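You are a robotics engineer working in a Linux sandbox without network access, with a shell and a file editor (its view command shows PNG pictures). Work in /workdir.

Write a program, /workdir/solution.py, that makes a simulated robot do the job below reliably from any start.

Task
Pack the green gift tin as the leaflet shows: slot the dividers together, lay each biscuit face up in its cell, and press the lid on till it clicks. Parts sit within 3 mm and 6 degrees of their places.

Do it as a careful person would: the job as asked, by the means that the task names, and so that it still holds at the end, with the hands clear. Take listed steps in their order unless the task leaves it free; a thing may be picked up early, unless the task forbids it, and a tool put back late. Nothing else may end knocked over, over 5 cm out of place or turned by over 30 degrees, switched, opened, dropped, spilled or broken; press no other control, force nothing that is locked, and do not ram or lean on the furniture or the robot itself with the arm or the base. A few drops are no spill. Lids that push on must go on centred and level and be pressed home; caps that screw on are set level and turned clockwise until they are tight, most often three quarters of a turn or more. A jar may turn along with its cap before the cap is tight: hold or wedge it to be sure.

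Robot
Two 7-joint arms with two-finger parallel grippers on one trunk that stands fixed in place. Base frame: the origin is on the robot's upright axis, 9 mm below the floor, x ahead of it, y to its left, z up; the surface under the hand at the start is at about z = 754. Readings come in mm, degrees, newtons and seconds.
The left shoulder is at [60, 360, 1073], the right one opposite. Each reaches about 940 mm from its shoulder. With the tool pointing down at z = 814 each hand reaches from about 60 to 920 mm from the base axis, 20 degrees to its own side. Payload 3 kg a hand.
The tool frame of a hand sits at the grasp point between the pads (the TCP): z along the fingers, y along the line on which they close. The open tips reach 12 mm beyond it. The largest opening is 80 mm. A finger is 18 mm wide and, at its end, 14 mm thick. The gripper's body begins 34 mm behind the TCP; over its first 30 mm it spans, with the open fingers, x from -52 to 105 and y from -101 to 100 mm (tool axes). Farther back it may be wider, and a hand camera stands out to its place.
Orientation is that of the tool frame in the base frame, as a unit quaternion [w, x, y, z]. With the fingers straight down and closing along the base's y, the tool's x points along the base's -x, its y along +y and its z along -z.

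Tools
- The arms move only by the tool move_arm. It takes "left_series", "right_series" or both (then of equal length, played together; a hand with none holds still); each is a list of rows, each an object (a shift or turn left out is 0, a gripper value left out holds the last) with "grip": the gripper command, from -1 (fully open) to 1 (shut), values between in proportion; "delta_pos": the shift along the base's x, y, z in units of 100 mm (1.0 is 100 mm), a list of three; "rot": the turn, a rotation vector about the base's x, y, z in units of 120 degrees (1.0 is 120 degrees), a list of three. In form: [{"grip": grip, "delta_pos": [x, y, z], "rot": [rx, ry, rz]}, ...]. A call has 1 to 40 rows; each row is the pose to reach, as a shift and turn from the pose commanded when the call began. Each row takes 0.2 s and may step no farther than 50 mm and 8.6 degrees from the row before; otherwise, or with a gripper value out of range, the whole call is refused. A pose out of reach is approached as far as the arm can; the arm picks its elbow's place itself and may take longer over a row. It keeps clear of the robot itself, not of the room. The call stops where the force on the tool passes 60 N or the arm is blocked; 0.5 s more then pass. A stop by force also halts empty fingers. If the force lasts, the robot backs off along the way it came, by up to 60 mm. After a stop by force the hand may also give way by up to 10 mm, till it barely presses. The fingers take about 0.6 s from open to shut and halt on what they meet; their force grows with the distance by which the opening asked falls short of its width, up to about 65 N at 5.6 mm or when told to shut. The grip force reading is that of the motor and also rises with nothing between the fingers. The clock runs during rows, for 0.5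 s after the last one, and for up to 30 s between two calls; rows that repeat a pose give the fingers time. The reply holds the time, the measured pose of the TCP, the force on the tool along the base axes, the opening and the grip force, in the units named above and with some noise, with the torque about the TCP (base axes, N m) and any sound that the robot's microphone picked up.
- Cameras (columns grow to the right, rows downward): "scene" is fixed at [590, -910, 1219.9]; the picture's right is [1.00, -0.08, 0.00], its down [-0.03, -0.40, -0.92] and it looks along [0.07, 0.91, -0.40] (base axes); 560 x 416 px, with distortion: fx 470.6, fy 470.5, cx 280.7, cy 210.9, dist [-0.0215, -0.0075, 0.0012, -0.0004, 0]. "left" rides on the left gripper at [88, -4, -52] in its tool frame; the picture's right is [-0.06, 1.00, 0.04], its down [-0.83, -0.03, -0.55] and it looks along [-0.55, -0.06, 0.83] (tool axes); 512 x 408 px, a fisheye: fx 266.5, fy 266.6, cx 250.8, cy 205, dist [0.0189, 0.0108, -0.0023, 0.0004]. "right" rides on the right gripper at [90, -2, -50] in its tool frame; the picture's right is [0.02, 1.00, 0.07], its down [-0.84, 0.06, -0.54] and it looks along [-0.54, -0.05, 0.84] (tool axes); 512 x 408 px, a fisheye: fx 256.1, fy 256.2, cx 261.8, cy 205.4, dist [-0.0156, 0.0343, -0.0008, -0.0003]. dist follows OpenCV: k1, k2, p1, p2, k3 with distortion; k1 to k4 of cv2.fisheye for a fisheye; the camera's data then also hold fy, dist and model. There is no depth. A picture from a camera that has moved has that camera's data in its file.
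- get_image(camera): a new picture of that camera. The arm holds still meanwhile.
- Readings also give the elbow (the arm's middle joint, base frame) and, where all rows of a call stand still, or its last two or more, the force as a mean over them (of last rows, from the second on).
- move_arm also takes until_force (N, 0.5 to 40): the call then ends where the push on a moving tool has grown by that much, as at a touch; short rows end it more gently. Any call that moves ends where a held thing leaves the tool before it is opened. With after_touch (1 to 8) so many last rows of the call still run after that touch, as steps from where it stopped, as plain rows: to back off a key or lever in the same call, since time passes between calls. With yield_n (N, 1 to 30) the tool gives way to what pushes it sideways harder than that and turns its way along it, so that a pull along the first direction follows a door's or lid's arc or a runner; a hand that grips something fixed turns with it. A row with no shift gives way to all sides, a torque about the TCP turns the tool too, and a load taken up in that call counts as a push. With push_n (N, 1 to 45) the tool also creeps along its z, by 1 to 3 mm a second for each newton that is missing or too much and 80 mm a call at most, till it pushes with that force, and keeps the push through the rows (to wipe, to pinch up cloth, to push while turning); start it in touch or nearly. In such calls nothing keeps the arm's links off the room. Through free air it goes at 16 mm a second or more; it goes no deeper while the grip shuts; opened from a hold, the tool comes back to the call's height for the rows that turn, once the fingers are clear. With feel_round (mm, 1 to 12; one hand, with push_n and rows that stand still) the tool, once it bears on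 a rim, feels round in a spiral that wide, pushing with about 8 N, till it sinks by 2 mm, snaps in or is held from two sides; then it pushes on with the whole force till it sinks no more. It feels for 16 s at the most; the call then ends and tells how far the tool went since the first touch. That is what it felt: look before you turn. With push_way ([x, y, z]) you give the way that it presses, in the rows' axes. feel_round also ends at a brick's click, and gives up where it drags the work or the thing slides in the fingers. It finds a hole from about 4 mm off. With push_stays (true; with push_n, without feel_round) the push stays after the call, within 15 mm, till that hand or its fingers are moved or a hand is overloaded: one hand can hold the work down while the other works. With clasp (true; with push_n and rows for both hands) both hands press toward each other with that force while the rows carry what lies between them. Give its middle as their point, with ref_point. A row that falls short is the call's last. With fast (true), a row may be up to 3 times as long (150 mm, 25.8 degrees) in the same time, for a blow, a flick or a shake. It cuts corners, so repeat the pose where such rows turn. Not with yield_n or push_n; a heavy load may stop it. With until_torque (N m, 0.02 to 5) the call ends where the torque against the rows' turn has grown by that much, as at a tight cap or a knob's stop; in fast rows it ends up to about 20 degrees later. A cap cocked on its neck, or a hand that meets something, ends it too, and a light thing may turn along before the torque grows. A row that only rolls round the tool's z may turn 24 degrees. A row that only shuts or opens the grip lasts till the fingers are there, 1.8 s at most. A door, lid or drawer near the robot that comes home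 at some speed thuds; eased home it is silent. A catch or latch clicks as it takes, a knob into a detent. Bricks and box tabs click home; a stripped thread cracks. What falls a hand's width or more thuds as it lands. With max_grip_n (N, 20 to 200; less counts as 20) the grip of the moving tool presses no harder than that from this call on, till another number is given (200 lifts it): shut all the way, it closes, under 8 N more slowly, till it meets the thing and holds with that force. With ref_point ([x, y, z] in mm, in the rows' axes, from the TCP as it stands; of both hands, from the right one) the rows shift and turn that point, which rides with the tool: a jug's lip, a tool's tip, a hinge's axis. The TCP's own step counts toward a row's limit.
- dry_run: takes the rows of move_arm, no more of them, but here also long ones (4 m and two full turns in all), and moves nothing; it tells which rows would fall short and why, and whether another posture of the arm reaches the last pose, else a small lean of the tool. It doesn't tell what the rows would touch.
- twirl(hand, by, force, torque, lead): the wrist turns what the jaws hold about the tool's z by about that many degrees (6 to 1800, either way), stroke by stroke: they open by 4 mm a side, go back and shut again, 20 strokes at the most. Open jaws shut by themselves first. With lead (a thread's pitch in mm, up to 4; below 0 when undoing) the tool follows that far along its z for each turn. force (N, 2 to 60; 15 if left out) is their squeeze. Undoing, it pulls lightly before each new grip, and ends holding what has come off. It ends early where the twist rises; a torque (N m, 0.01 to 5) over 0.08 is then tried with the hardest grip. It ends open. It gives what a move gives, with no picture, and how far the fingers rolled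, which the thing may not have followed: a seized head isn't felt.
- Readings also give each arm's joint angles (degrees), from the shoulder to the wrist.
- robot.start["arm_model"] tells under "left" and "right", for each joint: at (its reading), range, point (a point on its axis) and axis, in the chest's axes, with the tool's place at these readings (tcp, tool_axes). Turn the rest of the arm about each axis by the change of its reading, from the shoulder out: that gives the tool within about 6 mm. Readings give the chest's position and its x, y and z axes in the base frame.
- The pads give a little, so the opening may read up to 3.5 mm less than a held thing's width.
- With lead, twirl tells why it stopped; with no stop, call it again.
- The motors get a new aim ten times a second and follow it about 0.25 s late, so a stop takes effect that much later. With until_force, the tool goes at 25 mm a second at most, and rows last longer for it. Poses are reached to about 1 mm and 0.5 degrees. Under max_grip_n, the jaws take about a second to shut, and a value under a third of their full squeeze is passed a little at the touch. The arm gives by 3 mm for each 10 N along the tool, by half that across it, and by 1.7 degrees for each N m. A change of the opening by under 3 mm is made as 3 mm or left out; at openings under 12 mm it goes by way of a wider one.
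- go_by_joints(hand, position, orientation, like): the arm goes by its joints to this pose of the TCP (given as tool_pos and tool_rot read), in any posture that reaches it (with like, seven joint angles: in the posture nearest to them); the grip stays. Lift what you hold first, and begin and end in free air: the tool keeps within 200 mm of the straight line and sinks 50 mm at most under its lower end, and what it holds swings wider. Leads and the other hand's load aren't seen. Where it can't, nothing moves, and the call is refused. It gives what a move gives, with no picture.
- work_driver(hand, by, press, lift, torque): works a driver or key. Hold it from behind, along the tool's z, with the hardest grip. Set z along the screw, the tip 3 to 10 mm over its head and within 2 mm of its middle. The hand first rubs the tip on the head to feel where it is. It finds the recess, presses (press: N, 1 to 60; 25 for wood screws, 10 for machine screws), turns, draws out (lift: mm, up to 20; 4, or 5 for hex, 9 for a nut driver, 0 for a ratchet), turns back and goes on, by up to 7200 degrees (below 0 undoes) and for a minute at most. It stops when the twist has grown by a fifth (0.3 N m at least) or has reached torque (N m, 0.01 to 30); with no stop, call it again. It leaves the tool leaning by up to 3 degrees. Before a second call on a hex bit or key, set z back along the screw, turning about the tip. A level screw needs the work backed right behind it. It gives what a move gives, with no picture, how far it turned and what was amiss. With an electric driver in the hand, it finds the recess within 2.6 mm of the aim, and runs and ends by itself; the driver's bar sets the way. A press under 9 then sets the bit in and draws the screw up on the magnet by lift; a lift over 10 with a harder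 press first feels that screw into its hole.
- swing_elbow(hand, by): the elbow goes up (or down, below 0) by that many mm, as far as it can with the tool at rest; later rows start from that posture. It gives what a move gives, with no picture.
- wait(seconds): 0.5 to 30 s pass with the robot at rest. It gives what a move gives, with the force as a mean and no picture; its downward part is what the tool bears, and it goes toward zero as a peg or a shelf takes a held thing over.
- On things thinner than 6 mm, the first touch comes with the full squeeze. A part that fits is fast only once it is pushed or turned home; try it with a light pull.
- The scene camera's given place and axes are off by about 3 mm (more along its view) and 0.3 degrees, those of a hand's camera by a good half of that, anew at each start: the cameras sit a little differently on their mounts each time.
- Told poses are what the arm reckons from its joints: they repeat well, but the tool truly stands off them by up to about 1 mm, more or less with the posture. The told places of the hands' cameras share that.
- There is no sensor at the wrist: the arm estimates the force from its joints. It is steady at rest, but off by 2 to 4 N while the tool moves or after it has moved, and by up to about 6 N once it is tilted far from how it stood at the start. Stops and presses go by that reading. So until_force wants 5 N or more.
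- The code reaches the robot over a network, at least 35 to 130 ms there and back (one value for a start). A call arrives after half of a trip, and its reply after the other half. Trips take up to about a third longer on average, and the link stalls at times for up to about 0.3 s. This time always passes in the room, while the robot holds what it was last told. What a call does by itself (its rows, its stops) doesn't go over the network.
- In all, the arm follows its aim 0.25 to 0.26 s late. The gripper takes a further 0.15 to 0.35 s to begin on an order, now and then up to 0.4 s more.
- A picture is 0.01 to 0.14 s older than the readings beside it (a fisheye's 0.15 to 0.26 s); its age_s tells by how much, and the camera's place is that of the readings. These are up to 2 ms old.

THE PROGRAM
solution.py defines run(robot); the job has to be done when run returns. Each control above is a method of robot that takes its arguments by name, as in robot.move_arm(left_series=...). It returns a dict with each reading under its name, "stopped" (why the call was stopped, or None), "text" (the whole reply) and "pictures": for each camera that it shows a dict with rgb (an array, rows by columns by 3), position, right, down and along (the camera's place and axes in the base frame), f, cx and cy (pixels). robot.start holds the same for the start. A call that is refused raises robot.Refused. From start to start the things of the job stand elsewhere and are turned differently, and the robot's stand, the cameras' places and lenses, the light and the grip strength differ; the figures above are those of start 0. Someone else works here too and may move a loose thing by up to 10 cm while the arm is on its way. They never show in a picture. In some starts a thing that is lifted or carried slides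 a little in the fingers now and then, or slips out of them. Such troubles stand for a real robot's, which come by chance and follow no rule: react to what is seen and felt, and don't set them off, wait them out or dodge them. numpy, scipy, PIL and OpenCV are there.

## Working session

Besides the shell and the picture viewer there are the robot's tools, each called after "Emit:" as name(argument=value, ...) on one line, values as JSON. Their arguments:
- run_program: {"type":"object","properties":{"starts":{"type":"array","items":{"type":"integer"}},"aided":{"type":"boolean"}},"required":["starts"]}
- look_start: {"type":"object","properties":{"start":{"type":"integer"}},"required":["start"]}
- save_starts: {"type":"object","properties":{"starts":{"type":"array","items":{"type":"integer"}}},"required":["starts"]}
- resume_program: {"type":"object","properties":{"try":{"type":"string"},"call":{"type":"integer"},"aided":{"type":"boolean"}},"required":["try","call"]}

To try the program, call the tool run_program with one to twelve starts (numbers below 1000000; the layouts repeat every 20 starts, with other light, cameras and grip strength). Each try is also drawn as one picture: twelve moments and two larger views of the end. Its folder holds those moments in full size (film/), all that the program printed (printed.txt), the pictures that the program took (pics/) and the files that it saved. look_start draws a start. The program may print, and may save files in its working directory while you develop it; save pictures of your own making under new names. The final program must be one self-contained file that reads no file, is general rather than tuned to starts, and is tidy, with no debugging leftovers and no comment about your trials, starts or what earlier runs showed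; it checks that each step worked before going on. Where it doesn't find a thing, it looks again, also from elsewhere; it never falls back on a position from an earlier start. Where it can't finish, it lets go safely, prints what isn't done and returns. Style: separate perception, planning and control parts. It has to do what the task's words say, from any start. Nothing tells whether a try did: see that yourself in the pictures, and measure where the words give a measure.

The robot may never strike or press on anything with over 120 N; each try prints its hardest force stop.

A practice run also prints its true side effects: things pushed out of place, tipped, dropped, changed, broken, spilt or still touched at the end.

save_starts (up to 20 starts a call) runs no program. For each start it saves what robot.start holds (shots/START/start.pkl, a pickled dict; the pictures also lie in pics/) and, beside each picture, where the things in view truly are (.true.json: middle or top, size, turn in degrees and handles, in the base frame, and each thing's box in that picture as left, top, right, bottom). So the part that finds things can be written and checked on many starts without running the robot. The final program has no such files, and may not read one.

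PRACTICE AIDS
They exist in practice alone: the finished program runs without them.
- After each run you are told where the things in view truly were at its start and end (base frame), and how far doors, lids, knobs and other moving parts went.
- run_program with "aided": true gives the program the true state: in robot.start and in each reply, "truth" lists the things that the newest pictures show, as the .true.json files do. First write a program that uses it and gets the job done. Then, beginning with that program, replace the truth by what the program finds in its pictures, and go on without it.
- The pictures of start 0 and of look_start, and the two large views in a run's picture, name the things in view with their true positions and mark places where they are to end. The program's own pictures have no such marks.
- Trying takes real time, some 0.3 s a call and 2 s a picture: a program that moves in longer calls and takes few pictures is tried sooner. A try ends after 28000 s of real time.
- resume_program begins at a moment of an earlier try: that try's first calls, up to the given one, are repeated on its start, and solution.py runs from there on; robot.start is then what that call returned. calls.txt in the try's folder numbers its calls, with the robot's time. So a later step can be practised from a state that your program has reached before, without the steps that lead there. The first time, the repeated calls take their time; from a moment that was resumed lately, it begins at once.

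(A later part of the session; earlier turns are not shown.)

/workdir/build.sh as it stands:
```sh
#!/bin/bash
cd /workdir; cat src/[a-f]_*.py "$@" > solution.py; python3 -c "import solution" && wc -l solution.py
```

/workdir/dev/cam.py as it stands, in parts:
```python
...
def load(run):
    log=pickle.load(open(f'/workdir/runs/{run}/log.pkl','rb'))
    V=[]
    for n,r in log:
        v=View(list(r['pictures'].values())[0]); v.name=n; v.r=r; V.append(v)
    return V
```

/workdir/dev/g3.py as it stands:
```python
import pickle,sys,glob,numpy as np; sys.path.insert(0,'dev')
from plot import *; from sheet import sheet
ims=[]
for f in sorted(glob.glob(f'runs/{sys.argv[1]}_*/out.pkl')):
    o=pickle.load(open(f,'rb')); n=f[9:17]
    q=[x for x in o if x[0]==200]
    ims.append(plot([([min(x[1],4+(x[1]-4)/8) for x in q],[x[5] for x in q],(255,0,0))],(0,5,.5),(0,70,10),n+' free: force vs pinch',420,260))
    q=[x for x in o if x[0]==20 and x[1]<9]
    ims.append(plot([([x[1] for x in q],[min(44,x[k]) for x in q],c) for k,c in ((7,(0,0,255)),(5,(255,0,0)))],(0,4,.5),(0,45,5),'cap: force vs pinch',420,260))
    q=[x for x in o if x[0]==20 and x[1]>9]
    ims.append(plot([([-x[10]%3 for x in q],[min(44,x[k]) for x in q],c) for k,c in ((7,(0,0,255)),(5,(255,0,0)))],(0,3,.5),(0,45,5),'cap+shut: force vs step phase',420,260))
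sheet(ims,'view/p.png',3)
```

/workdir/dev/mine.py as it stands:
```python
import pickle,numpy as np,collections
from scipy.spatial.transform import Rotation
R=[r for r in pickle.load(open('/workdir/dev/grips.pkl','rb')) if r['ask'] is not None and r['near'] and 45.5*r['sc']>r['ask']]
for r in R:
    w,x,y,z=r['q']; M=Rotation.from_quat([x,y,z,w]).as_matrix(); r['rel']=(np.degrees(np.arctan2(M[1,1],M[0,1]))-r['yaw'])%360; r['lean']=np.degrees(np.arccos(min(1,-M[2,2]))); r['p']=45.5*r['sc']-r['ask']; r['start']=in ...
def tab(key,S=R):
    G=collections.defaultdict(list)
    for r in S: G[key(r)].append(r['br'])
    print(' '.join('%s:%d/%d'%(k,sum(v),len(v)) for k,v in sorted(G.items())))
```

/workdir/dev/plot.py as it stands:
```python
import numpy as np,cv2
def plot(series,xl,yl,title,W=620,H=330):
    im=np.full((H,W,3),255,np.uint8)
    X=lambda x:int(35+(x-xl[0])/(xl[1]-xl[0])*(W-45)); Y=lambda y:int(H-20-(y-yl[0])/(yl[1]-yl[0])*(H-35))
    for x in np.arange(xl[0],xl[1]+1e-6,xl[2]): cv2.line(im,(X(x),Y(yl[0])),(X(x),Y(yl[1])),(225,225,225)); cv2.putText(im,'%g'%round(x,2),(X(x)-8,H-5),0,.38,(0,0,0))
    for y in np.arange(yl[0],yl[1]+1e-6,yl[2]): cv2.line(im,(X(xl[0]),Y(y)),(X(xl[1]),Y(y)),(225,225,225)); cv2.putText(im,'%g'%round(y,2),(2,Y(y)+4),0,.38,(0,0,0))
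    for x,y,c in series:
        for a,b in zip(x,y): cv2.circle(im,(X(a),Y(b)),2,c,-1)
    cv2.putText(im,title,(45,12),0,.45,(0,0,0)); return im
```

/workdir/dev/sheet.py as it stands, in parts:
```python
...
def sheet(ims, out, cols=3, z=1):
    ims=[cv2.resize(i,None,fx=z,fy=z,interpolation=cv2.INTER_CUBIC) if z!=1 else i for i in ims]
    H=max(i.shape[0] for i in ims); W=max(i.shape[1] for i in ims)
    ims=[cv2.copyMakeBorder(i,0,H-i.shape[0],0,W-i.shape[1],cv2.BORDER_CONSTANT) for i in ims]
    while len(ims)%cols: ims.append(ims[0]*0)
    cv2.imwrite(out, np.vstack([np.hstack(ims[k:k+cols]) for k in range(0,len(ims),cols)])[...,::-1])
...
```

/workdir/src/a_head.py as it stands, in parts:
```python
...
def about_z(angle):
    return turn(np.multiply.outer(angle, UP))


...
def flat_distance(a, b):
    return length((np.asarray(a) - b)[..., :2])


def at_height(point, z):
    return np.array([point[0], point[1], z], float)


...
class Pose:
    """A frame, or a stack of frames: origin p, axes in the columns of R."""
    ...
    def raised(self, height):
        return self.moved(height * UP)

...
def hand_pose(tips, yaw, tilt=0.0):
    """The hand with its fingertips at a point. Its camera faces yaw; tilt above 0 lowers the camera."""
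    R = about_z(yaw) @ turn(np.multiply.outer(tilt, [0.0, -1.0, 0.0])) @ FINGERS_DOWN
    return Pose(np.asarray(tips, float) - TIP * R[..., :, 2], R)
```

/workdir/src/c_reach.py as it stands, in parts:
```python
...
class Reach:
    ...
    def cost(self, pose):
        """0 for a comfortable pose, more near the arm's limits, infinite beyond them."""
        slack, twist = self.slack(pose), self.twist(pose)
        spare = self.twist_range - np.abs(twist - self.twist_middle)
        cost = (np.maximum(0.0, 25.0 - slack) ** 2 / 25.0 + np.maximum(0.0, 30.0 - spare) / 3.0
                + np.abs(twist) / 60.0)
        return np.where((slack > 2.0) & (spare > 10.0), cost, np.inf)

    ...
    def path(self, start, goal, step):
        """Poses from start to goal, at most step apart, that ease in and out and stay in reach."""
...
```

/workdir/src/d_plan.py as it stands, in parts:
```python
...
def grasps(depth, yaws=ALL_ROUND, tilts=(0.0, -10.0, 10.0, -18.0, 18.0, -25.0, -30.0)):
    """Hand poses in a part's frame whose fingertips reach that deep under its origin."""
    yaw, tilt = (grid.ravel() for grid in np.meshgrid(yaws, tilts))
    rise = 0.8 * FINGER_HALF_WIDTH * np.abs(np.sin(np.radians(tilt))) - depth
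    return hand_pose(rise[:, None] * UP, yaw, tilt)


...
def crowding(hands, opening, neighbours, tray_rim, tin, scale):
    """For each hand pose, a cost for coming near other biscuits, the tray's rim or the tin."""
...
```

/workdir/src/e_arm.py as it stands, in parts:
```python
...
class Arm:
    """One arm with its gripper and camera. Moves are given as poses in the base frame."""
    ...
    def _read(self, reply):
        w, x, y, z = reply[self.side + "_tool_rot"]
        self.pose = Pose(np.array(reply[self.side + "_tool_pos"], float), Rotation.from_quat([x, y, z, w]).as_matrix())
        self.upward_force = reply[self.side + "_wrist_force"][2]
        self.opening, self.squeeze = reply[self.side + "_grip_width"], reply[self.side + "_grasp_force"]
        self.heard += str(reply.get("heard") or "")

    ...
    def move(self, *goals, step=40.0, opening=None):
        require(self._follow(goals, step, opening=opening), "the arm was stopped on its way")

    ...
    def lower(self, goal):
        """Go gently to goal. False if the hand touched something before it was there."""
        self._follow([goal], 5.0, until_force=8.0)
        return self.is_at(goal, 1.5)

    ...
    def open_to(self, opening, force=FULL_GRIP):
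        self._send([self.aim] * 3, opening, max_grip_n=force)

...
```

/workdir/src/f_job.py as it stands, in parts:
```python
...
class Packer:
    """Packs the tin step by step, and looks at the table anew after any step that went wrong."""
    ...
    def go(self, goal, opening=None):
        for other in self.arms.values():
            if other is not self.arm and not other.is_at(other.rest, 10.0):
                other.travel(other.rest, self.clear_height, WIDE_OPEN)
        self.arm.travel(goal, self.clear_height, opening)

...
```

Emit:
run_program(starts=[112,217,119], aided=true)

```text
start 112: the program ran to its end; ended at 1166 s after 968 calls; force stops 0; side effects: none; picture: runs/028_start112/film.png
truly, at the start (base frame, mm): green gift tin middle [698.0, 232.0, 756.0], turned -101.0 degrees; card divider middle [441.0, 521.0, 757.0], turned 88.0 degrees; card divider middle [472.0, 519.0, 757.0], turned 88.0 degrees; card divider middle [504.0, 518.0, 757.0], turned 88.0 degrees; card divider middle [535.0, 517.0, 757.0], turned 88.0 degrees; chocolate sandwich biscuit middle [594.0, -53.0, 748.0], turned -111.0 degrees; chocolate sandwich biscuit middle [564.0, -153.0, 748.0], turned 99.0 degrees; chocolate sandwich biscuit middle [668.0, -226.0, 748.0], turned 59.0 degrees; chocolate sandwich biscuit middle [762.0, -121.0, 748.0], turned -16.0 degrees; apricot sandwich biscuit middle [597.0, -198.0, 748.0], turned 151.0 degrees; apricot sandwich biscuit middle [740.0, -38.0, 748.0], turned 77.0 degrees; apricot sandwich biscuit middle [679.0, -152.0, 748.0], turned 173.0 degrees; apricot sandwich biscuit middle [744.0, -209.0, 748.0], turned -156.0 degrees; raspberry sandwich biscuit middle [653.0, -61.0, 748.0], turned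 80.0 degrees; gift tin lid middle [660.0, 513.0, 767.0], turned 88.0 degrees; small baking tray middle [669.0, -128.0, 743.0], turned -89.0 degrees
truly, at the end (base frame, mm): green gift tin middle [698.0, 232.0, 756.0], turned -101.0 degrees; card divider middle [441.0, 521.0, 757.0], turned 88.0 degrees; card divider middle [472.0, 520.0, 757.0], turned 88.0 degrees; card divider middle [504.0, 518.0, 757.0], turned 88.0 degrees; card divider middle [535.0, 517.0, 757.0], turned 88.0 degrees; chocolate sandwich biscuit middle [594.0, -53.0, 748.0], turned -111.0 degrees; chocolate sandwich biscuit middle [564.0, -153.0, 748.0], turned 99.0 degrees; chocolate sandwich biscuit middle [668.0, -226.0, 748.0], turned 59.0 degrees; chocolate sandwich biscuit middle [762.0, -121.0, 748.0], turned -16.0 degrees; apricot sandwich biscuit middle [597.0, -198.0, 748.0], turned 151.0 degrees; apricot sandwich biscuit middle [740.0, -38.0, 748.0], turned 77.0 degrees; apricot sandwich biscuit middle [679.0, -152.0, 748.0], turned 173.0 degrees; apricot sandwich biscuit middle [744.0, -209.0, 748.0], turned -156.0 degrees; raspberry sandwich biscuit middle [653.0, -61.0, 748.0], turned 80.0 degrees; gift tin lid middle [666.0, 489.0, 767.0], turned 88.0 degrees; divider board middle [591.0, 515.0, 743.0], turned -92.0 degrees

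start 217: the program ran to its end; ended at 1140 s after 968 calls; force stops 0; side effects: none; picture: runs/028_start217/film.png
truly, at the start (base frame, mm): green gift tin middle [714.0, 161.0, 772.0], turned -89.0 degrees; card divider middle [466.0, 421.0, 773.0], turned 87.0 degrees; card divider middle [498.0, 420.0, 773.0], turned 87.0 degrees; card divider middle [531.0, 418.0, 773.0], turned 88.0 degrees; card divider middle [563.0, 417.0, 773.0], turned 87.0 degrees; chocolate sandwich biscuit middle [707.0, -111.0, 765.0], turned 13.0 degrees; chocolate sandwich biscuit middle [528.0, -127.0, 765.0], turned -137.0 degrees; chocolate sandwich biscuit middle [638.0, -241.0, 765.0], turned -73.0 degrees; chocolate sandwich biscuit middle [712.0, -198.0, 765.0], turned -60.0 degrees; apricot sandwich biscuit middle [541.0, -221.0, 764.0], turned -25.0 degrees; apricot sandwich biscuit middle [629.0, -68.0, 764.0], turned 179.0 degrees; apricot sandwich biscuit middle [615.0, -140.0, 764.0], turned 22.0 degrees; apricot sandwich biscuit middle [704.0, -45.0, 764.0], turned -56.0 degrees; raspberry sandwich biscuit middle [528.0, -39.0, 764.0], turned -14.0 degrees; gift tin lid middle [717.0, 480.0, 783.0], turned 117.0 degrees; divider board middle [622.0, 415.0, 759.0], turned -93.0 degrees
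truly, at the end (base frame, mm): green gift tin middle [714.0, 161.0, 772.0], turned -89.0 degrees; card divider middle [466.0, 421.0, 773.0], turned 87.0 degrees; card divider middle [498.0, 420.0, 773.0], turned 87.0 degrees; card divider middle [531.0, 418.0, 773.0], turned 88.0 degrees; card divider middle [563.0, 417.0, 773.0], turned 87.0 degrees; chocolate sandwich biscuit middle [707.0, -111.0, 765.0], turned 13.0 degrees; chocolate sandwich biscuit middle [528.0, -127.0, 765.0], turned -137.0 degrees; chocolate sandwich biscuit middle [638.0, -241.0, 765.0], turned -73.0 degrees; chocolate sandwich biscuit middle [712.0, -198.0, 765.0], turned -60.0 degrees; apricot sandwich biscuit middle [541.0, -221.0, 764.0], turned -25.0 degrees; apricot sandwich biscuit middle [629.0, -68.0, 764.0], turned 179.0 degrees; apricot sandwich biscuit middle [615.0, -140.0, 764.0], turned 22.0 degrees; apricot sandwich biscuit middle [704.0, -45.0, 764.0], turned -56.0 degrees; raspberry sandwich biscuit middle [528.0, -39.0, 764.0], turned -14.0 degrees; gift tin lid middle [742.0, 505.0, 781.0], turned 129.0 degrees; divider board middle [622.0, 414.0, 759.0], turned -93.0 degrees

start 119: the program ran to its end; ended at 1213 s after 968 calls; force stops 0; side effects: none; picture: runs/028_start119/film.png
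truly, at the start (base frame, mm): green gift tin middle [738.0, -37.0, 758.0], turned 85.0 degrees; card divider middle [517.0, 186.0, 759.0], turned 96.0 degrees; card divider middle [549.0, 189.0, 759.0], turned 96.0 degrees; card divider middle [581.0, 192.0, 759.0], turned 96.0 degrees; card divider middle [612.0, 195.0, 759.0], turned 96.0 degrees; chocolate sandwich biscuit middle [600.0, -275.0, 751.0], turned -176.0 degrees; chocolate sandwich biscuit middle [559.0, -350.0, 751.0], turned 36.0 degrees; chocolate sandwich biscuit middle [650.0, -452.0, 751.0], turned -168.0 degrees; chocolate sandwich biscuit middle [719.0, -381.0, 751.0], turned -85.0 degrees; apricot sandwich biscuit middle [562.0, -443.0, 750.0], turned 126.0 degrees; apricot sandwich biscuit middle [692.0, -299.0, 750.0], turned 154.0 degrees; apricot sandwich biscuit middle [641.0, -371.0, 750.0], turned 130.0 degrees; apricot sandwich biscuit middle [730.0, -491.0, 750.0], turned 56.0 degrees; raspberry sandwich biscuit middle [762.0, -300.0, 750.0], turned 41.0 degrees; gift tin lid middle [756.0, 274.0, 769.0], turned -48.0 degrees; small baking tray middle [665.0, -382.0, 745.0], turned -98.0 degrees
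truly, at the end (base frame, mm): green gift tin middle [729.0, -111.0, 758.0], turned 83.0 degrees; card divider middle [517.0, 185.0, 759.0], turned 96.0 degrees; card divider middle [549.0, 189.0, 759.0], turned 96.0 degrees; card divider middle [581.0, 192.0, 759.0], turned 96.0 degrees; card divider middle [611.0, 195.0, 759.0], turned 96.0 degrees; chocolate sandwich biscuit middle [600.0, -275.0, 751.0], turned -176.0 degrees; chocolate sandwich biscuit middle [559.0, -350.0, 751.0], turned 36.0 degrees; chocolate sandwich biscuit middle [650.0, -452.0, 751.0], turned -168.0 degrees; chocolate sandwich biscuit middle [719.0, -381.0, 751.0], turned -85.0 degrees; apricot sandwich biscuit middle [562.0, -443.0, 750.0], turned 126.0 degrees; apricot sandwich biscuit middle [692.0, -299.0, 750.0], turned 154.0 degrees; apricot sandwich biscuit middle [641.0, -371.0, 750.0], turned 130.0 degrees; apricot sandwich biscuit middle [730.0, -491.0, 750.0], turned 56.0 degrees; raspberry sandwich biscuit middle [762.0, -300.0, 750.0], turned 41.0 degrees; gift tin lid middle [776.0, 114.0, 767.0], turned -52.0 degrees; divider board middle [669.0, 200.0, 746.0], turned -84.0 degrees
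```

```bash
cd /workdir && python3 dev/g3.py 028
```

```text
(no output)
```

View /workdir/view/p.png

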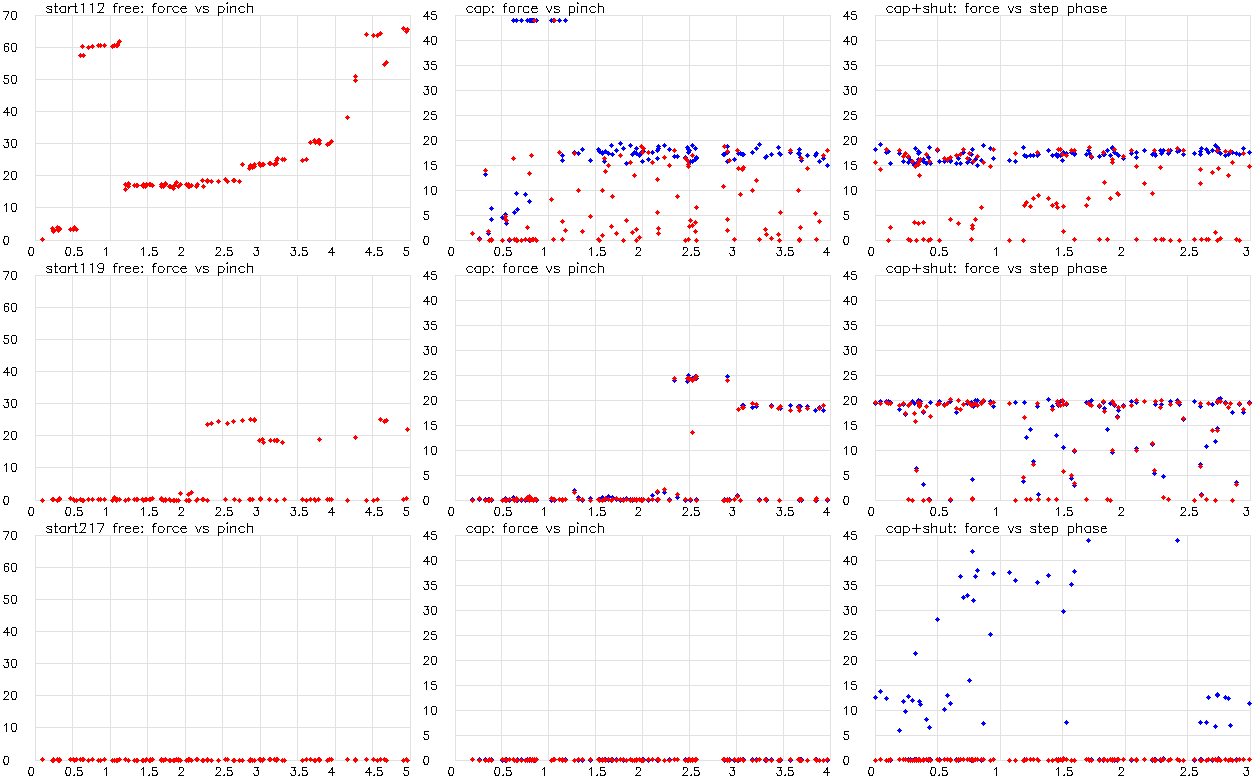

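```bash
cd /workdir && python3 - <<'E'
exec(open('/workdir/dev/mine.py').read())
import sys; sys.path.insert(0,'dev')
from plot import *; from sheet import sheet
S=[r for r in R if not r['br'] and r['cap']==20 and r['p']>9]
ims=[plot([([r['rel']%22.5 for r in S],[r['o1']-45.5*r['sc'] for r in S],(0,0,255))],(0,22.5,2.5),(-1.5,.5,.5),'held-w vs rel',420,240)]
for r in R: r['pe']=r['p']-45.5*r['sc']*(1-np.cos(np.radians((r['rel']+11.25)%22.5-11.25)))
for ss in ((112,),(212,),(109,),(116,200,204,217),(107,314),(209,301,312,119,103,114),(102,6,100,101,104)):
  for cap in (200,20):
    q=[r for r in R if r['start'] in ss and r['cap']==cap and r['p']<5]
    ims.append(plot([([r['pe'] for r in q if not r['br']],[r['f'] for r in q if not r['br']],(0,0,255)),([r['pe'] for r in q if r['br']],[25+4*abs((r['rel']+11.25)%22.5-11.25)/11.25 for r in q if r['br']],(255,0,0))],(0,4,.5),(0,30,5),f'{ss} cap{cap}',420,200))
sheet(ims,'view/p.png',3)
E
```

```text
(no output)
```

View /workdir/view/p.png

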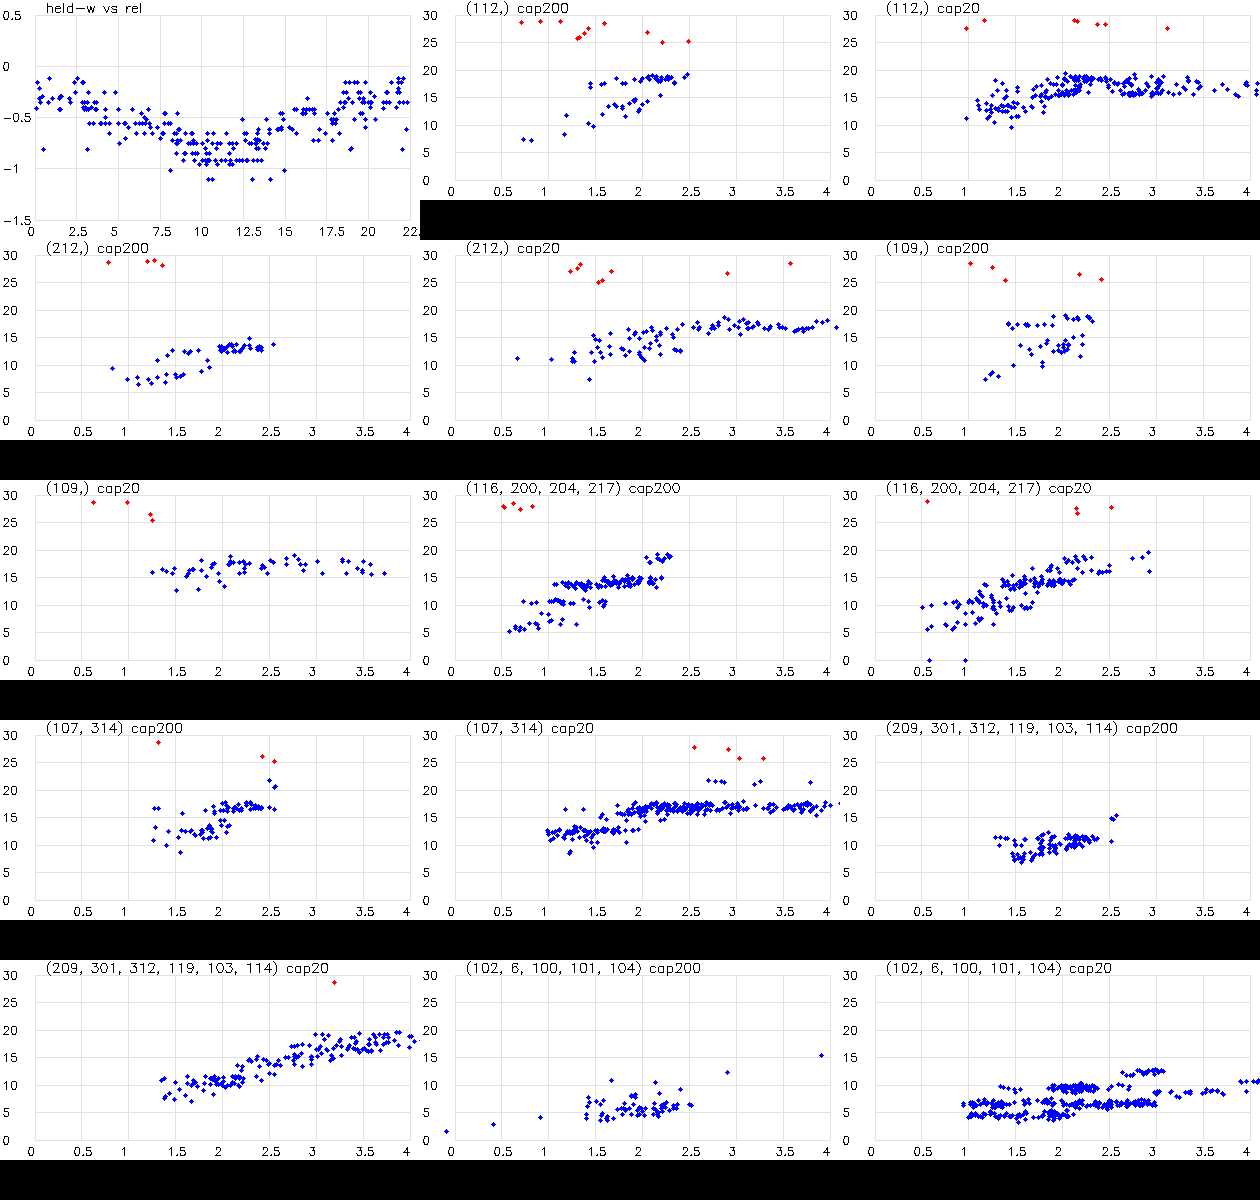

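```bash
cd /workdir && python3 - <<'E'
exec(open('/workdir/dev/mine.py').read())
import sys; sys.path.insert(0,'dev')
from plot import *; from sheet import sheet
for r in R:
    r['th']=abs((r['rel']+11.25)%22.5-11.25); we=45.5*r['sc']*np.cos(np.radians(r['th'])); r['pe']=we-r['ask']; r['ph']=(we-r['ask0'])%3
ims=[]
for ss in ((112,109),(212,),(116,200,204,217,218),(107,314),(312,),(209,301),(102,6)):
    q=[r for r in R if r['start'] in ss and r['cap']==20]
    Y=lambda r:r['pe'] if r['pe']<9 else 4.5+r['th']/11.25
    ims.append(plot([([r['ph'] for r in q if not r['br']],[Y(r) for r in q if not r['br']],(160,160,255))]+[([r['ph']+a for r in q if r['br']],[Y(r)+b for r in q if r['br']],(255,0,0)) for a,b in((.01,0),(-.01,0),(0,.03),(0,-.03))],(0,3,.5),(0.5,5.5,.5),f'{ss} pinch vs phase',420,280))
sheet(ims,'view/p.png',3)
S=[r for r in R if r['cap']==20 and r['pe']>1.8]
tab(lambda r:int(r['ph']*4)/4,S); tab(lambda r:int(r['th']/1.9),S); tab(lambda r:int(round(r['lean']/9)),S); tab(lambda r:int(r['o0']-45.5*r['sc']),S)
E
```

```text
0.0:3/72 0.25:4/68 0.5:1/61 0.75:3/67 1.0:1/76 1.25:3/60 1.5:4/65 1.75:0/79 2.0:4/169 2.25:5/149 2.5:2/131 2.75:6/279
0:4/234 1:4/206 2:3/188 3:8/160 4:8/216 5:9/272
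0:13/417 1:11/485 2:11/372 3:1/2
1:0/17 2:1/70 3:5/101 4:2/108 5:3/98 6:4/91 7:6/104 8:9/328 9:6/346 10:0/13
```

View /workdir/view/p.png

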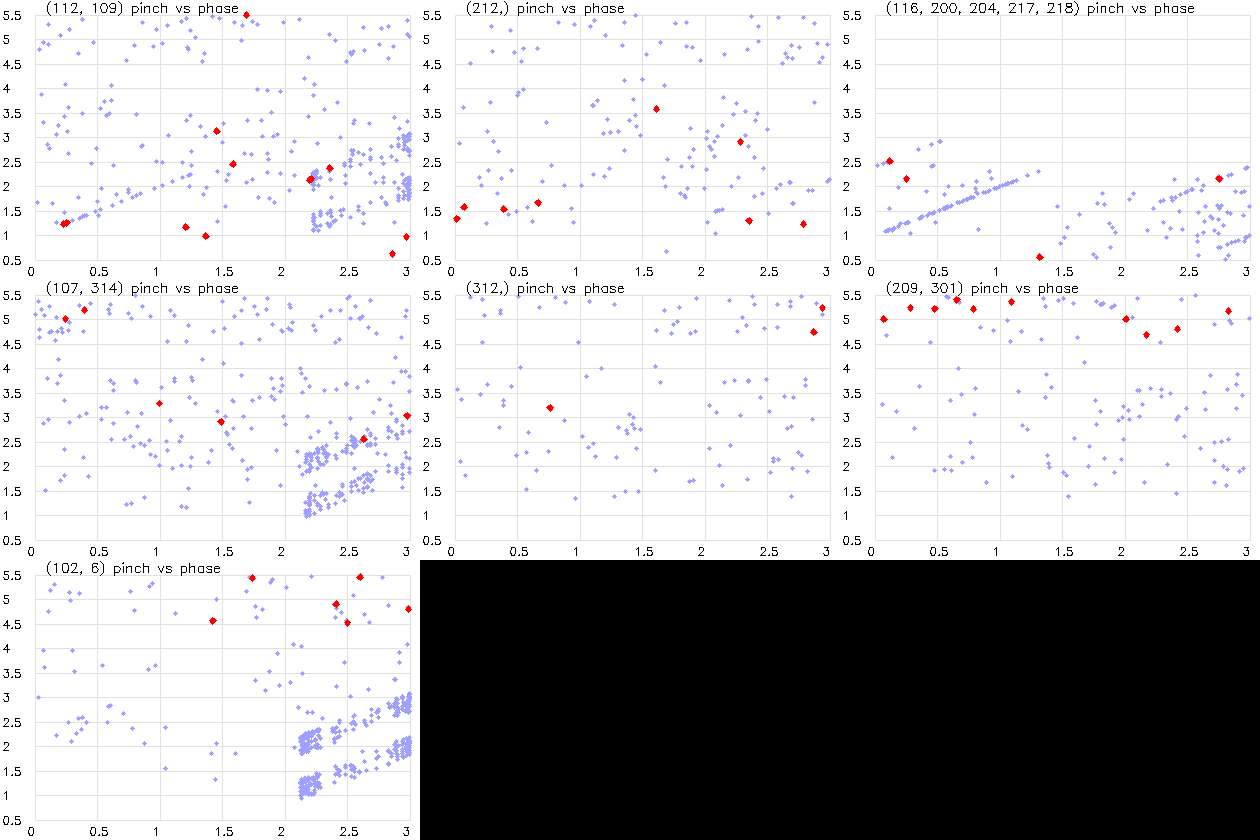

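```bash
cd /workdir && python3 - <<'E'
import pickle,numpy as np
o=pickle.load(open('runs/028_start112/out.pkl','rb'))
S=sorted([x for x in o if x[0]==200],key=lambda x:x[1])
print(' | '.join('%.2f %.1f %.1f%s'%(x[9]-x[1],x[4],x[5],'L' if x[8] else '') for x in S[:30]+S[30:-14:3]+S[-14:]))
o=pickle.load(open('runs/028_start119/out.pkl','rb'))
S=sorted([x for x in o if x[0]==200 and x[5]>1],key=lambda x:x[1])
print(' | '.join('%.2f %.1f %.1f%s'%(x[9]-x[1],x[4],x[5],'L' if x[8] else '') for x in S))
import glob
for f in sorted(glob.glob('runs/01[23]_*/rec.pkl'))+sorted(glob.glob('runs/024_*/rec.pkl')):
    log=pickle.load(open(f,'rb')); L=[]
    for l in log:
        for s in('left','right'):
            if s+'_series' in l[1] and l[1][s+'_series'][-1].get('grip')==1: L.append('%s%d %.1f:%.0f'%(s[0],l[1].get('max_grip_n',0),l[2][s+'_grip_width'],l[2][s+'_grasp_force']))
    print(f[9:17],*L)
E
```

```text
22.12 22.5 0.3 | 21.99 22.2 3.6 | 21.97 22.2 3.0 | 21.97 22.2 2.8 | 21.92 22.2 3.2 | 21.92 22.2 4.0 | 21.91 22.2 3.0 | 21.89 22.2 3.4 | 21.89 22.2 3.7 | 21.75 22.2 3.3 | 21.71 22.2 3.5 | 21.71 22.2 3.4 | 21.69 22.2 4.0 | 21.67 22.2 3.2 | 21.62 21.0 57.3L | 21.59 21.0 60.2L | 21.57 21.0 57.5L | 21.51 21.0 59.8L | 21.45 21.0 60.2L | 21.38 21.0 60.6L | 21.37 21.0 60.5 | 21.35 21.0 60.4L | 21.29 21.0 60.6 | 21.19 21.0 60.3L | 21.16 21.0 60.6L | 21.13 21.0 60.6L | 21.12 21.0 60.7 | 21.12 21.0 60.6L | 21.09 21.3 61.9 | 21.02 21.6 17.4 | 21.01 21.6 15.6 | 20.97 21.6 17.5 | 20.85 21.6 17.0 | 20.77 21.6 16.8 | 20.70 21.6 17.4 | 20.66 21.6 17.0 | 20.51 21.6 16.8 | 20.43 21.6 16.7 | 20.36 21.6 16.9 | 20.31 21.6 16.6 | 20.18 21.6 17.4 | 20.13 21.6 17.1 | 19.99 21.6 18.6 | 19.92 21.6 18.6 | 19.68 21.6 18.7 | 19.56 21.6 18.5 | 19.36 21.3 22.3 | 19.32 21.3 22.7 | 19.23 21.3 23.8 | 19.19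 21.3 23.6 | 19.08 21.3 23.8 | 19.00 21.3 24.7 | 18.89 21.3 24.9 | 18.55 21.3 30.3 | 18.44 21.3 31.1 | 18.32 21.3 29.7 | 18.30 21.3 30.0 | 18.27 21.3 30.8 | 16.89 21.0 38.1 | 16.00 21.0 49.6 | 16.00 21.0 50.9 | 14.85 21.0 63.8 | 14.13 21.0 63.5 | 13.72 20.7 63.7 | 13.37 21.0 64.1 | 12.99 21.0 54.6 | 12.75 21.0 55.2 | 10.95 21.0 65.7 | 10.64 21.0 65.0 | 10.50 21.0 65.5
20.52 20.7 2.1 | 20.42 20.7 1.7 | 20.37 20.7 2.3 | 20.16 19.9 23.6L | 20.11 19.9 23.9 | 20.01 19.9 24.3 | 19.89 20.0 23.9 | 19.82 19.9 24.5L | 19.69 19.8 24.7L | 19.59 19.9 24.9 | 19.53 19.9 24.6 | 19.53 19.8 25.0 | 19.47 20.0 18.6 | 19.43 20.0 18.7 | 19.42 20.0 18.0 | 19.32 20.0 18.5 | 19.27 19.9 18.5 | 19.24 19.8 18.5 | 19.23 19.9 18.4 | 19.16 19.9 18.0 | 18.67 19.9 18.8 | 18.67 19.9 18.7 | 16.24 19.9 19.3 | 16.24 19.9 19.5 | 13.61 19.9 24.9 | 13.23 19.9 24.3 | 12.99 20.0 24.8 | 10.74 19.8 22.0
start100 l30 2.9:23 l200 2.2:23 l200 2.2:23 l200 2.2:24 l200 2.2:23 l200 22.7:23
start101 l200 1.7:39 l200 1.7:39 l200 1.7:40 l200 1.7:39 l200 21.1:39
start102 l200 2.0:22 l200 2.0:22 l200 2.0:22 l200 2.0:22 l200 22.8:22
start103 l200 1.6:45 l200 1.6:45 l200 1.6:45 l200 1.6:45 l200 22.5:45
start104 l200 1.7:45 l200 1.7:45 l200 1.7:45 l200 1.7:45 l200 23.9:46
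start105 l30 3.0:31 l200 1.6:59
start107 l200 1.7:44 l200 1.7:44 l200 1.7:44 l200 1.7:44 l200 21.3:44
start108 l200 1.8:27 l200 1.8:27
start109 l200 1.2:65 l200 1.2:65 l200 1.2:65 l200 1.2:65 l200 19.9:65
start110 l200 1.9:31 l200 1.9:31 l200 1.9:31
start111 l200 1.7:51 l200 1.7:51 l200 1.7:51 l200 1.7:51 r0 0.0:40 r0 0.0:39 r0 0.0:39 r0 0.0:40 r0 0.0:39 r0 0.0:39 r0 0.0:36 r0 0.0:37 r0 0.0:39 r0 0.0:39 r0 0.0:39 r0 0.0:39 l200 22.4:51
start112 l200 1.5:65 l200 1.5:64 l200 1.5:65 l200 1.5:66 r0 0.0:49 r0 0.0:50 r0 0.0:45 r0 0.0:46 l200 20.7:65
start113 l200 1.9:34 l200 1.9:34
start114 l200 1.9:35 l200 1.9:34 l200 1.9:34 l200 1.9:34 r0 0.0:17 r0 0.0:17 r0 0.0:26 r0 0.0:26 r0 0.0:25 r0 0.0:25 r0 0.0:22 r0 0.0:23 r0 0.0:20 r0 0.0:20 r0 0.0:27 r0 0.0:27 l200 24.5:34
start115 l200 1.6:67 l200 1.6:66 l200 1.6:66 l200 1.6:67 r0 0.0:51 r0 0.0:52 r0 0.0:52 r0 0.0:51 r0 0.0:47 r0 0.0:48 r0 0.0:51 r0 0.0:51 r0 0.0:50 r0 0.0:50 r0 0.0:51 r0 0.0:50 l200 23.5:67
start116 l200 2.2:51 l200 1.4:51 l200 1.4:50 l200 1.4:50 r0 0.0:35 r0 0.0:35 r0 0.0:28 r0 0.0:28 r0 0.0:40 r0 0.0:40 r0 0.0:39 r0 0.0:39 l0 0.0:37 l0 0.0:38 l0 0.0:33 l0 0.0:33 l200 20.5:51
start117 l200 1.5:55 l200 1.5:55 l200 1.5:55 l200 1.5:55 r0 0.0:39 r0 0.0:39 r0 0.0:43 r0 0.0:42 l0 0.0:42 l0 0.0:43 l0 0.0:39 l0 0.0:39 l0 0.0:29 l0 0.0:29 l0 0.0:39 l0 0.0:39 l200 22.4:55
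start119 l30 2.6:25 l200 1.8:25 l200 1.8:24 l200 1.8:25 l200 1.8:25 r0 0.0:19 r0 0.0:20 r0 0.0:17 r0 0.0:18 r0 0.0:20 r0 0.0:19 r0 0.0:14 r0 0.0:15 r0 0.0:18 r0 0.0:19 r0 0.0:19 r0 0.0:20 l200 21.8:25
start200 r30 2.5:31 l200 1.6:50 l200 1.6:50 l200 1.6:50 l200 1.6:50
start205 r30 3.1:21 l200 2.1:21 l200 2.1:21 l200 2.1:21 l200 2.1:22 l0 0.0:16 l200 0.0:16 l0 0.0:16 l200 0.0:16
start212 l30 2.3:32 l200 1.5:62 l200 1.5:62 l200 1.5:62 l200 1.5:62 l0 0.0:42 l200 0.0:43 l200 20.4:62
start217 r30 3.0:28 l200 1.5:67 l200 1.5:67 l200 1.5:68 l200 1.5:67
start218 r30 2.9:30 r200 1.7:59 l200 1.7:59 l200 1.7:60 l200 1.7:59 l200 23.8:59
start219
```

```bash
cd /workdir && cat > dev/ex13.py <<'E'

def run(robot):
    import pickle
    P=Packer(robot); A=P.arm=P.arms['right']; out=[]; rng=np.random.default_rng(2)
    P.go(hand_pose([660,-200,1070],0,-10)); T=robot.get_image(camera='right')['truth']
    B=sorted([t for t in T if 'bisc' in t['name']],key=lambda t:flat_distance(t['centre'],A.reach.shoulder))
    tin=[t for t in T+robot.start['truth'] if 'green gift' in t['name']][0]
    s=tin['size'][0]/194; w=45.5*s; P.table=tin['foot_top_z'][0]
    tinp=Pose(at_height(tin['centre'],tin['foot_top_z'][1]),about_z(tin['yaw']))
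    for k,b in enumerate(B[3::-1]):
        top=at_height(b['centre'],b['foot_top_z'][1])
        def now():
            t=min([t for t in REC.log[-1][2]['truth'] if 'bisc' in t['name']],key=lambda t:flat_distance(t['centre'],top)); return Pose(at_height(t['centre'],top[2]),about_z(t['yaw']))
        opt=grasps(11*s,np.arange(0,360,22.5),[0.])
        for _ in range(2):
            hs=now()*opt
            c=A.reach.cost(hs.raised(20))+crowding(hs,w+(9 if k<3 else 36),[at_height(o['centre'],o['foot_top_z'][1]) for o in (B if k<3 else B[4:]) if o is not b],np.zeros((0,3)),tinp,s)
            g=opt[c.argmin()]
            P.go((now()*g).raised(32),w+9); top=now().p
        h=now()*g; A.move(h.raised(18)); A.lower(h)
        if k==0:
            for by,force,lead in ((-6,8,-1),(-12,4,-4),(6,8,None),(-30,8,-.5)):
                r=robot.twirl(hand='right',by=by,force=force,**({'lead':lead} if lead else {}))
                print(by,force,lead,r['time_s'],r['right_tool_pos'],r['right_grip_width'],r['right_grasp_force'],r['stopped'],[l for l in r['text'].split('\n') if not l.startswith(('left','right_','chest','time'))])
                A._read(r); A.aim=A.pose; A.open_to(w+9); A.move(h)
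        if k<3: A.open_to(w-9); A.open_to(w+9)
    for n in range(450):
        cap=(20,200,20)[n%3]; pinch=rng.uniform(0,3.5); o0=w+rng.uniform(6,16) if cap==20 else rng.uniform(w+10,w+24)
        q=now(); h=Pose((q.p+top)/2,q.R)*g.raised(2)
        A._send([h.raised(5)]*2,o0,max_grip_n=200); o=A.opening; t0=REC.log[-1][2]['time_s']; A.heard=''
        st=A._send([h],w-pinch,max_grip_n=cap); t1=REC.log[-1][2]['time_s']; a=(A.opening,A.squeeze)
        r=robot.wait(seconds=0.5)
        out.append((cap,round(pinch,2),round(o-w,1),round(t1-t0,1),*a,r['right_grip_width'],r['right_grasp_force'],st,round(w,2),o0-w,A.heard or r.get('heard')))
    A.open_to(w+9)
    pickle.dump(out,open('out.pkl','wb'))
_s=Arm._send
def _send(self,*a,**k):
    try: return _s(self,*a,**k)
    except Trouble: return 'left'
Arm._send=_send
E
./build.sh dev/ex13.py dev/rec.py; cat > dev/g3.py <<'E'
import pickle,sys,glob,numpy as np; sys.path.insert(0,'dev')
from plot import *; from sheet import sheet
ims=[]
for f in sorted(glob.glob(f'runs/{sys.argv[1]}_*/out.pkl')):
    o=pickle.load(open(f,'rb')); n=f[9:17]
    for cap in (200,20):
        q=[x for x in o if x[0]==cap]
        ims.append(plot([([x[1] for x in q],[min(30+(x[k]-30)/8,x[k]) for x in q],c) for k,c in ((5,(255,0,0)),(7,(0,0,255)))],(0,3.5,.5),(0,35,5),n+' cap%d: force vs pinch'%cap,560,330))
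sheet(ims,'view/p.png',2)
E
```

```text
1415 solution.py
```

Emit:
run_program(starts=[112,217], aided=true)

```text
start 112: the program crashed; ended at 91 s after 54 calls; force stops 0; side effects: linzer chocolate broken; linzer chocolate broken; linzer apricot broken; linzer chocolate is still touched; bit~2/1 is still touched; picture: runs/029_start112/film.png
truly, at the start (base frame, mm): green gift tin middle [698.0, 232.0, 756.0], turned -101.0 degrees; card divider middle [441.0, 521.0, 757.0], turned 88.0 degrees; card divider middle [472.0, 519.0, 757.0], turned 88.0 degrees; card divider middle [504.0, 518.0, 757.0], turned 88.0 degrees; card divider middle [535.0, 517.0, 757.0], turned 88.0 degrees; chocolate sandwich biscuit middle [594.0, -53.0, 748.0], turned -111.0 degrees; chocolate sandwich biscuit middle [564.0, -153.0, 748.0], turned 99.0 degrees; chocolate sandwich biscuit middle [668.0, -226.0, 748.0], turned 59.0 degrees; chocolate sandwich biscuit middle [762.0, -121.0, 748.0], turned -16.0 degrees; apricot sandwich biscuit middle [597.0, -198.0, 748.0], turned 151.0 degrees; apricot sandwich biscuit middle [740.0, -38.0, 748.0], turned 77.0 degrees; apricot sandwich biscuit middle [679.0, -152.0, 748.0], turned 173.0 degrees; apricot sandwich biscuit middle [744.0, -209.0, 748.0], turned -156.0 degrees; raspberry sandwich biscuit middle [653.0, -61.0, 748.0], turned 80.0 degrees; gift tin lid middle [660.0, 513.0, 767.0], turned 88.0 degrees; small baking tray middle [669.0, -128.0, 743.0], turned -89.0 degrees
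truly, at the end (base frame, mm): green gift tin middle [698.0, 232.0, 756.0], turned -101.0 degrees; card divider middle [441.0, 521.0, 757.0], turned 88.0 degrees; card divider middle [472.0, 519.0, 757.0], turned 88.0 degrees; card divider middle [504.0, 518.0, 757.0], turned 88.0 degrees; card divider middle [535.0, 517.0, 757.0], turned 88.0 degrees; chocolate sandwich biscuit middle [-10154.0, 14213.0, -60001.0], turned -111.0 degrees; chocolate sandwich biscuit middle [567.0, -159.0, 761.0], turned 90.0 degrees; chocolate sandwich biscuit middle [-10392.0, 16199.0, -60001.0], turned 101.0 degrees; chocolate sandwich biscuit middle [760.0, -118.0, 748.0], turned -16.0 degrees; apricot sandwich biscuit middle [-10630.0, 18185.0, -60001.0], turned 151.0 degrees; apricot sandwich biscuit middle [739.0, -35.0, 748.0], turned 77.0 degrees; apricot sandwich biscuit middle [677.0, -149.0, 748.0], turned 173.0 degrees; apricot sandwich biscuit middle [741.0, -207.0, 748.0], turned -156.0 degrees; raspberry sandwich biscuit middle [651.0, -58.0, 748.0], turned 79.0 degrees; gift tin lid middle [660.0, 513.0, 767.0], turned 88.0 degrees; small baking tray middle [667.0, -124.0, 743.0], turned -89.0 degrees
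-6 8 -1 17.9 [667.9, -225.9, 758.4] 64.8 0.0 None ['fingers rolled: -6.0', 'strokes: 1']
-12 4 -4 26.4 [668.0, -226.3, 758.1] 64.5 0.1 None ['fingers rolled: -12.0', 'strokes: 1']
6 8 None 34.3 [668.0, -225.1, 758.3] 64.8 0.0 None ['fingers rolled: 6.0', 'strokes: 1']
-30 8 -0.5 42.4 [668.0, -226.5, 757.9] 64.5 0.0 None ['fingers rolled: -30.0', 'strokes: 1']
Traceback (most recent call last):
  File "solution.py", line 1411, in run
    try: _run(REC)
         ~~~~^^^^^
  File "solution.py", line 1332, in run
    A._send([h.raised(5)]*2,o0,max_grip_n=200); o=A.opening; t0=REC.log[-1][2]['time_s']; A.heard=''
    ~~~~~~~^^^^^^^^^^^^^^^^^^^^^^^^^^^^^^^^^^^
  File "solution.py", line 1340, in _send
    try: return _s(self,*a,**k)
                ~~^^^^^^^^^^^^^
  File "solution.py", line 806, in _send
    reply = self.robot.move_arm(**{self.side + "_series": rows}, **options)
  File "solution.py", line 1355, in call
    r = f(**kw); s.log.append((n, kw, r, '<'.join(names)))
Refused: row 1 steps farther than a row can; nothing moved

start 217: the program crashed; ended at 131 s after 88 calls; force stops 1, the hardest at 67 N; side effects: linzer chocolate broken; linzer chocolate broken; linzer apricot broken; linzer raspberry broken; picture: runs/029_start217/film.png
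truly, at the start (base frame, mm): green gift tin middle [714.0, 161.0, 772.0], turned -89.0 degrees; card divider middle [466.0, 421.0, 773.0], turned 87.0 degrees; card divider middle [498.0, 420.0, 773.0], turned 87.0 degrees; card divider middle [531.0, 418.0, 773.0], turned 88.0 degrees; card divider middle [563.0, 417.0, 773.0], turned 87.0 degrees; chocolate sandwich biscuit middle [707.0, -111.0, 765.0], turned 13.0 degrees; chocolate sandwich biscuit middle [528.0, -127.0, 765.0], turned -137.0 degrees; chocolate sandwich biscuit middle [638.0, -241.0, 765.0], turned -73.0 degrees; chocolate sandwich biscuit middle [712.0, -198.0, 765.0], turned -60.0 degrees; apricot sandwich biscuit middle [541.0, -221.0, 764.0], turned -25.0 degrees; apricot sandwich biscuit middle [629.0, -68.0, 764.0], turned 179.0 degrees; apricot sandwich biscuit middle [615.0, -140.0, 764.0], turned 22.0 degrees; apricot sandwich biscuit middle [704.0, -45.0, 764.0], turned -56.0 degrees; raspberry sandwich biscuit middle [528.0, -39.0, 764.0], turned -14.0 degrees; gift tin lid middle [717.0, 480.0, 783.0], turned 117.0 degrees; divider board middle [622.0, 415.0, 759.0], turned -93.0 degrees
truly, at the end (base frame, mm): green gift tin middle [714.0, 161.0, 772.0], turned -89.0 degrees; card divider middle [466.0, 421.0, 773.0], turned 87.0 degrees; card divider middle [498.0, 420.0, 773.0], turned 87.0 degrees; card divider middle [531.0, 418.0, 773.0], turned 88.0 degrees; card divider middle [563.0, 417.0, 773.0], turned 87.0 degrees; chocolate sandwich biscuit middle [727.0, -64.0, 765.0], turned 20.0 degrees; chocolate sandwich biscuit middle [-8856.0, 16108.0, -59985.0], turned -139.0 degrees; chocolate sandwich biscuit middle [-8883.0, 17107.0, -59985.0], turned -32.0 degrees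; chocolate sandwich biscuit middle [741.0, -149.0, 765.0], turned -53.0 degrees; apricot sandwich biscuit middle [568.0, -210.0, 764.0], turned 23.0 degrees; apricot sandwich biscuit middle [643.0, -30.0, 764.0], turned -174.0 degrees; apricot sandwich biscuit middle [640.0, -104.0, 764.0], turned 31.0 degrees; apricot sandwich biscuit middle [715.0, 3.0, 764.0], turned -50.0 degrees; raspberry sandwich biscuit middle [-9048.0, 23105.0, -59985.0], turned -16.0 degrees; gift tin lid middle [717.0, 480.0, 783.0], turned 117.0 degrees; small baking tray middle [657.0, -89.0, 759.0], turned -82.0 degrees
-6 8 -1 17.7 [638.3, -240.1, 777.6] 67.7 0.0 None ['fingers rolled: -6.0', 'strokes: 1']
-12 4 -4 26.4 [638.8, -240.7, 777.6] 67.3 0.0 None ['fingers rolled: -12.0', 'strokes: 1']
6 8 None 34.5 [638.0, -241.4, 777.7] 67.3 0.1 None ['fingers rolled: 6.0', 'strokes: 1']
-30 8 -0.5 43.5 [638.0, -241.6, 777.7] 67.0 0.0 None ['fingers rolled: -30.0', 'strokes: 1']
Traceback (most recent call last):
  File "solution.py", line 1411, in run
    try: _run(REC)
         ~~~~^^^^^
  File "solution.py", line 1332, in run
    A._send([h.raised(5)]*2,o0,max_grip_n=200); o=A.opening; t0=REC.log[-1][2]['time_s']; A.heard=''
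    ~~~~~~~^^^^^^^^^^^^^^^^^^^^^^^^^^^^^^^^^^^
  File "solution.py", line 1340, in _send
    try: return _s(self,*a,**k)
                ~~^^^^^^^^^^^^^
  File "solution.py", line 806, in _send
    reply = self.robot.move_arm(**{self.side + "_series": rows}, **options)
  File "solution.py", line 1355, in call
    r = f(**kw); s.log.append((n, kw, r, '<'.join(names)))
Refused: row 1 steps farther than a row can; nothing moved
```

```bash
cd /workdir && python3 dev/g3.py 029
```

```text
Traceback (most recent call last):
  File "/workdir/dev/g3.py", line 9, in <module>
    sheet(ims,'view/p.png',2)
    ~~~~~^^^^^^^^^^^^^^^^^^^^
  File "/workdir/dev/sheet.py", line 4, in sheet
    H=max(i.shape[0] for i in ims); W=max(i.shape[1] for i in ims)
ValueError: max() iterable argument is empty
```

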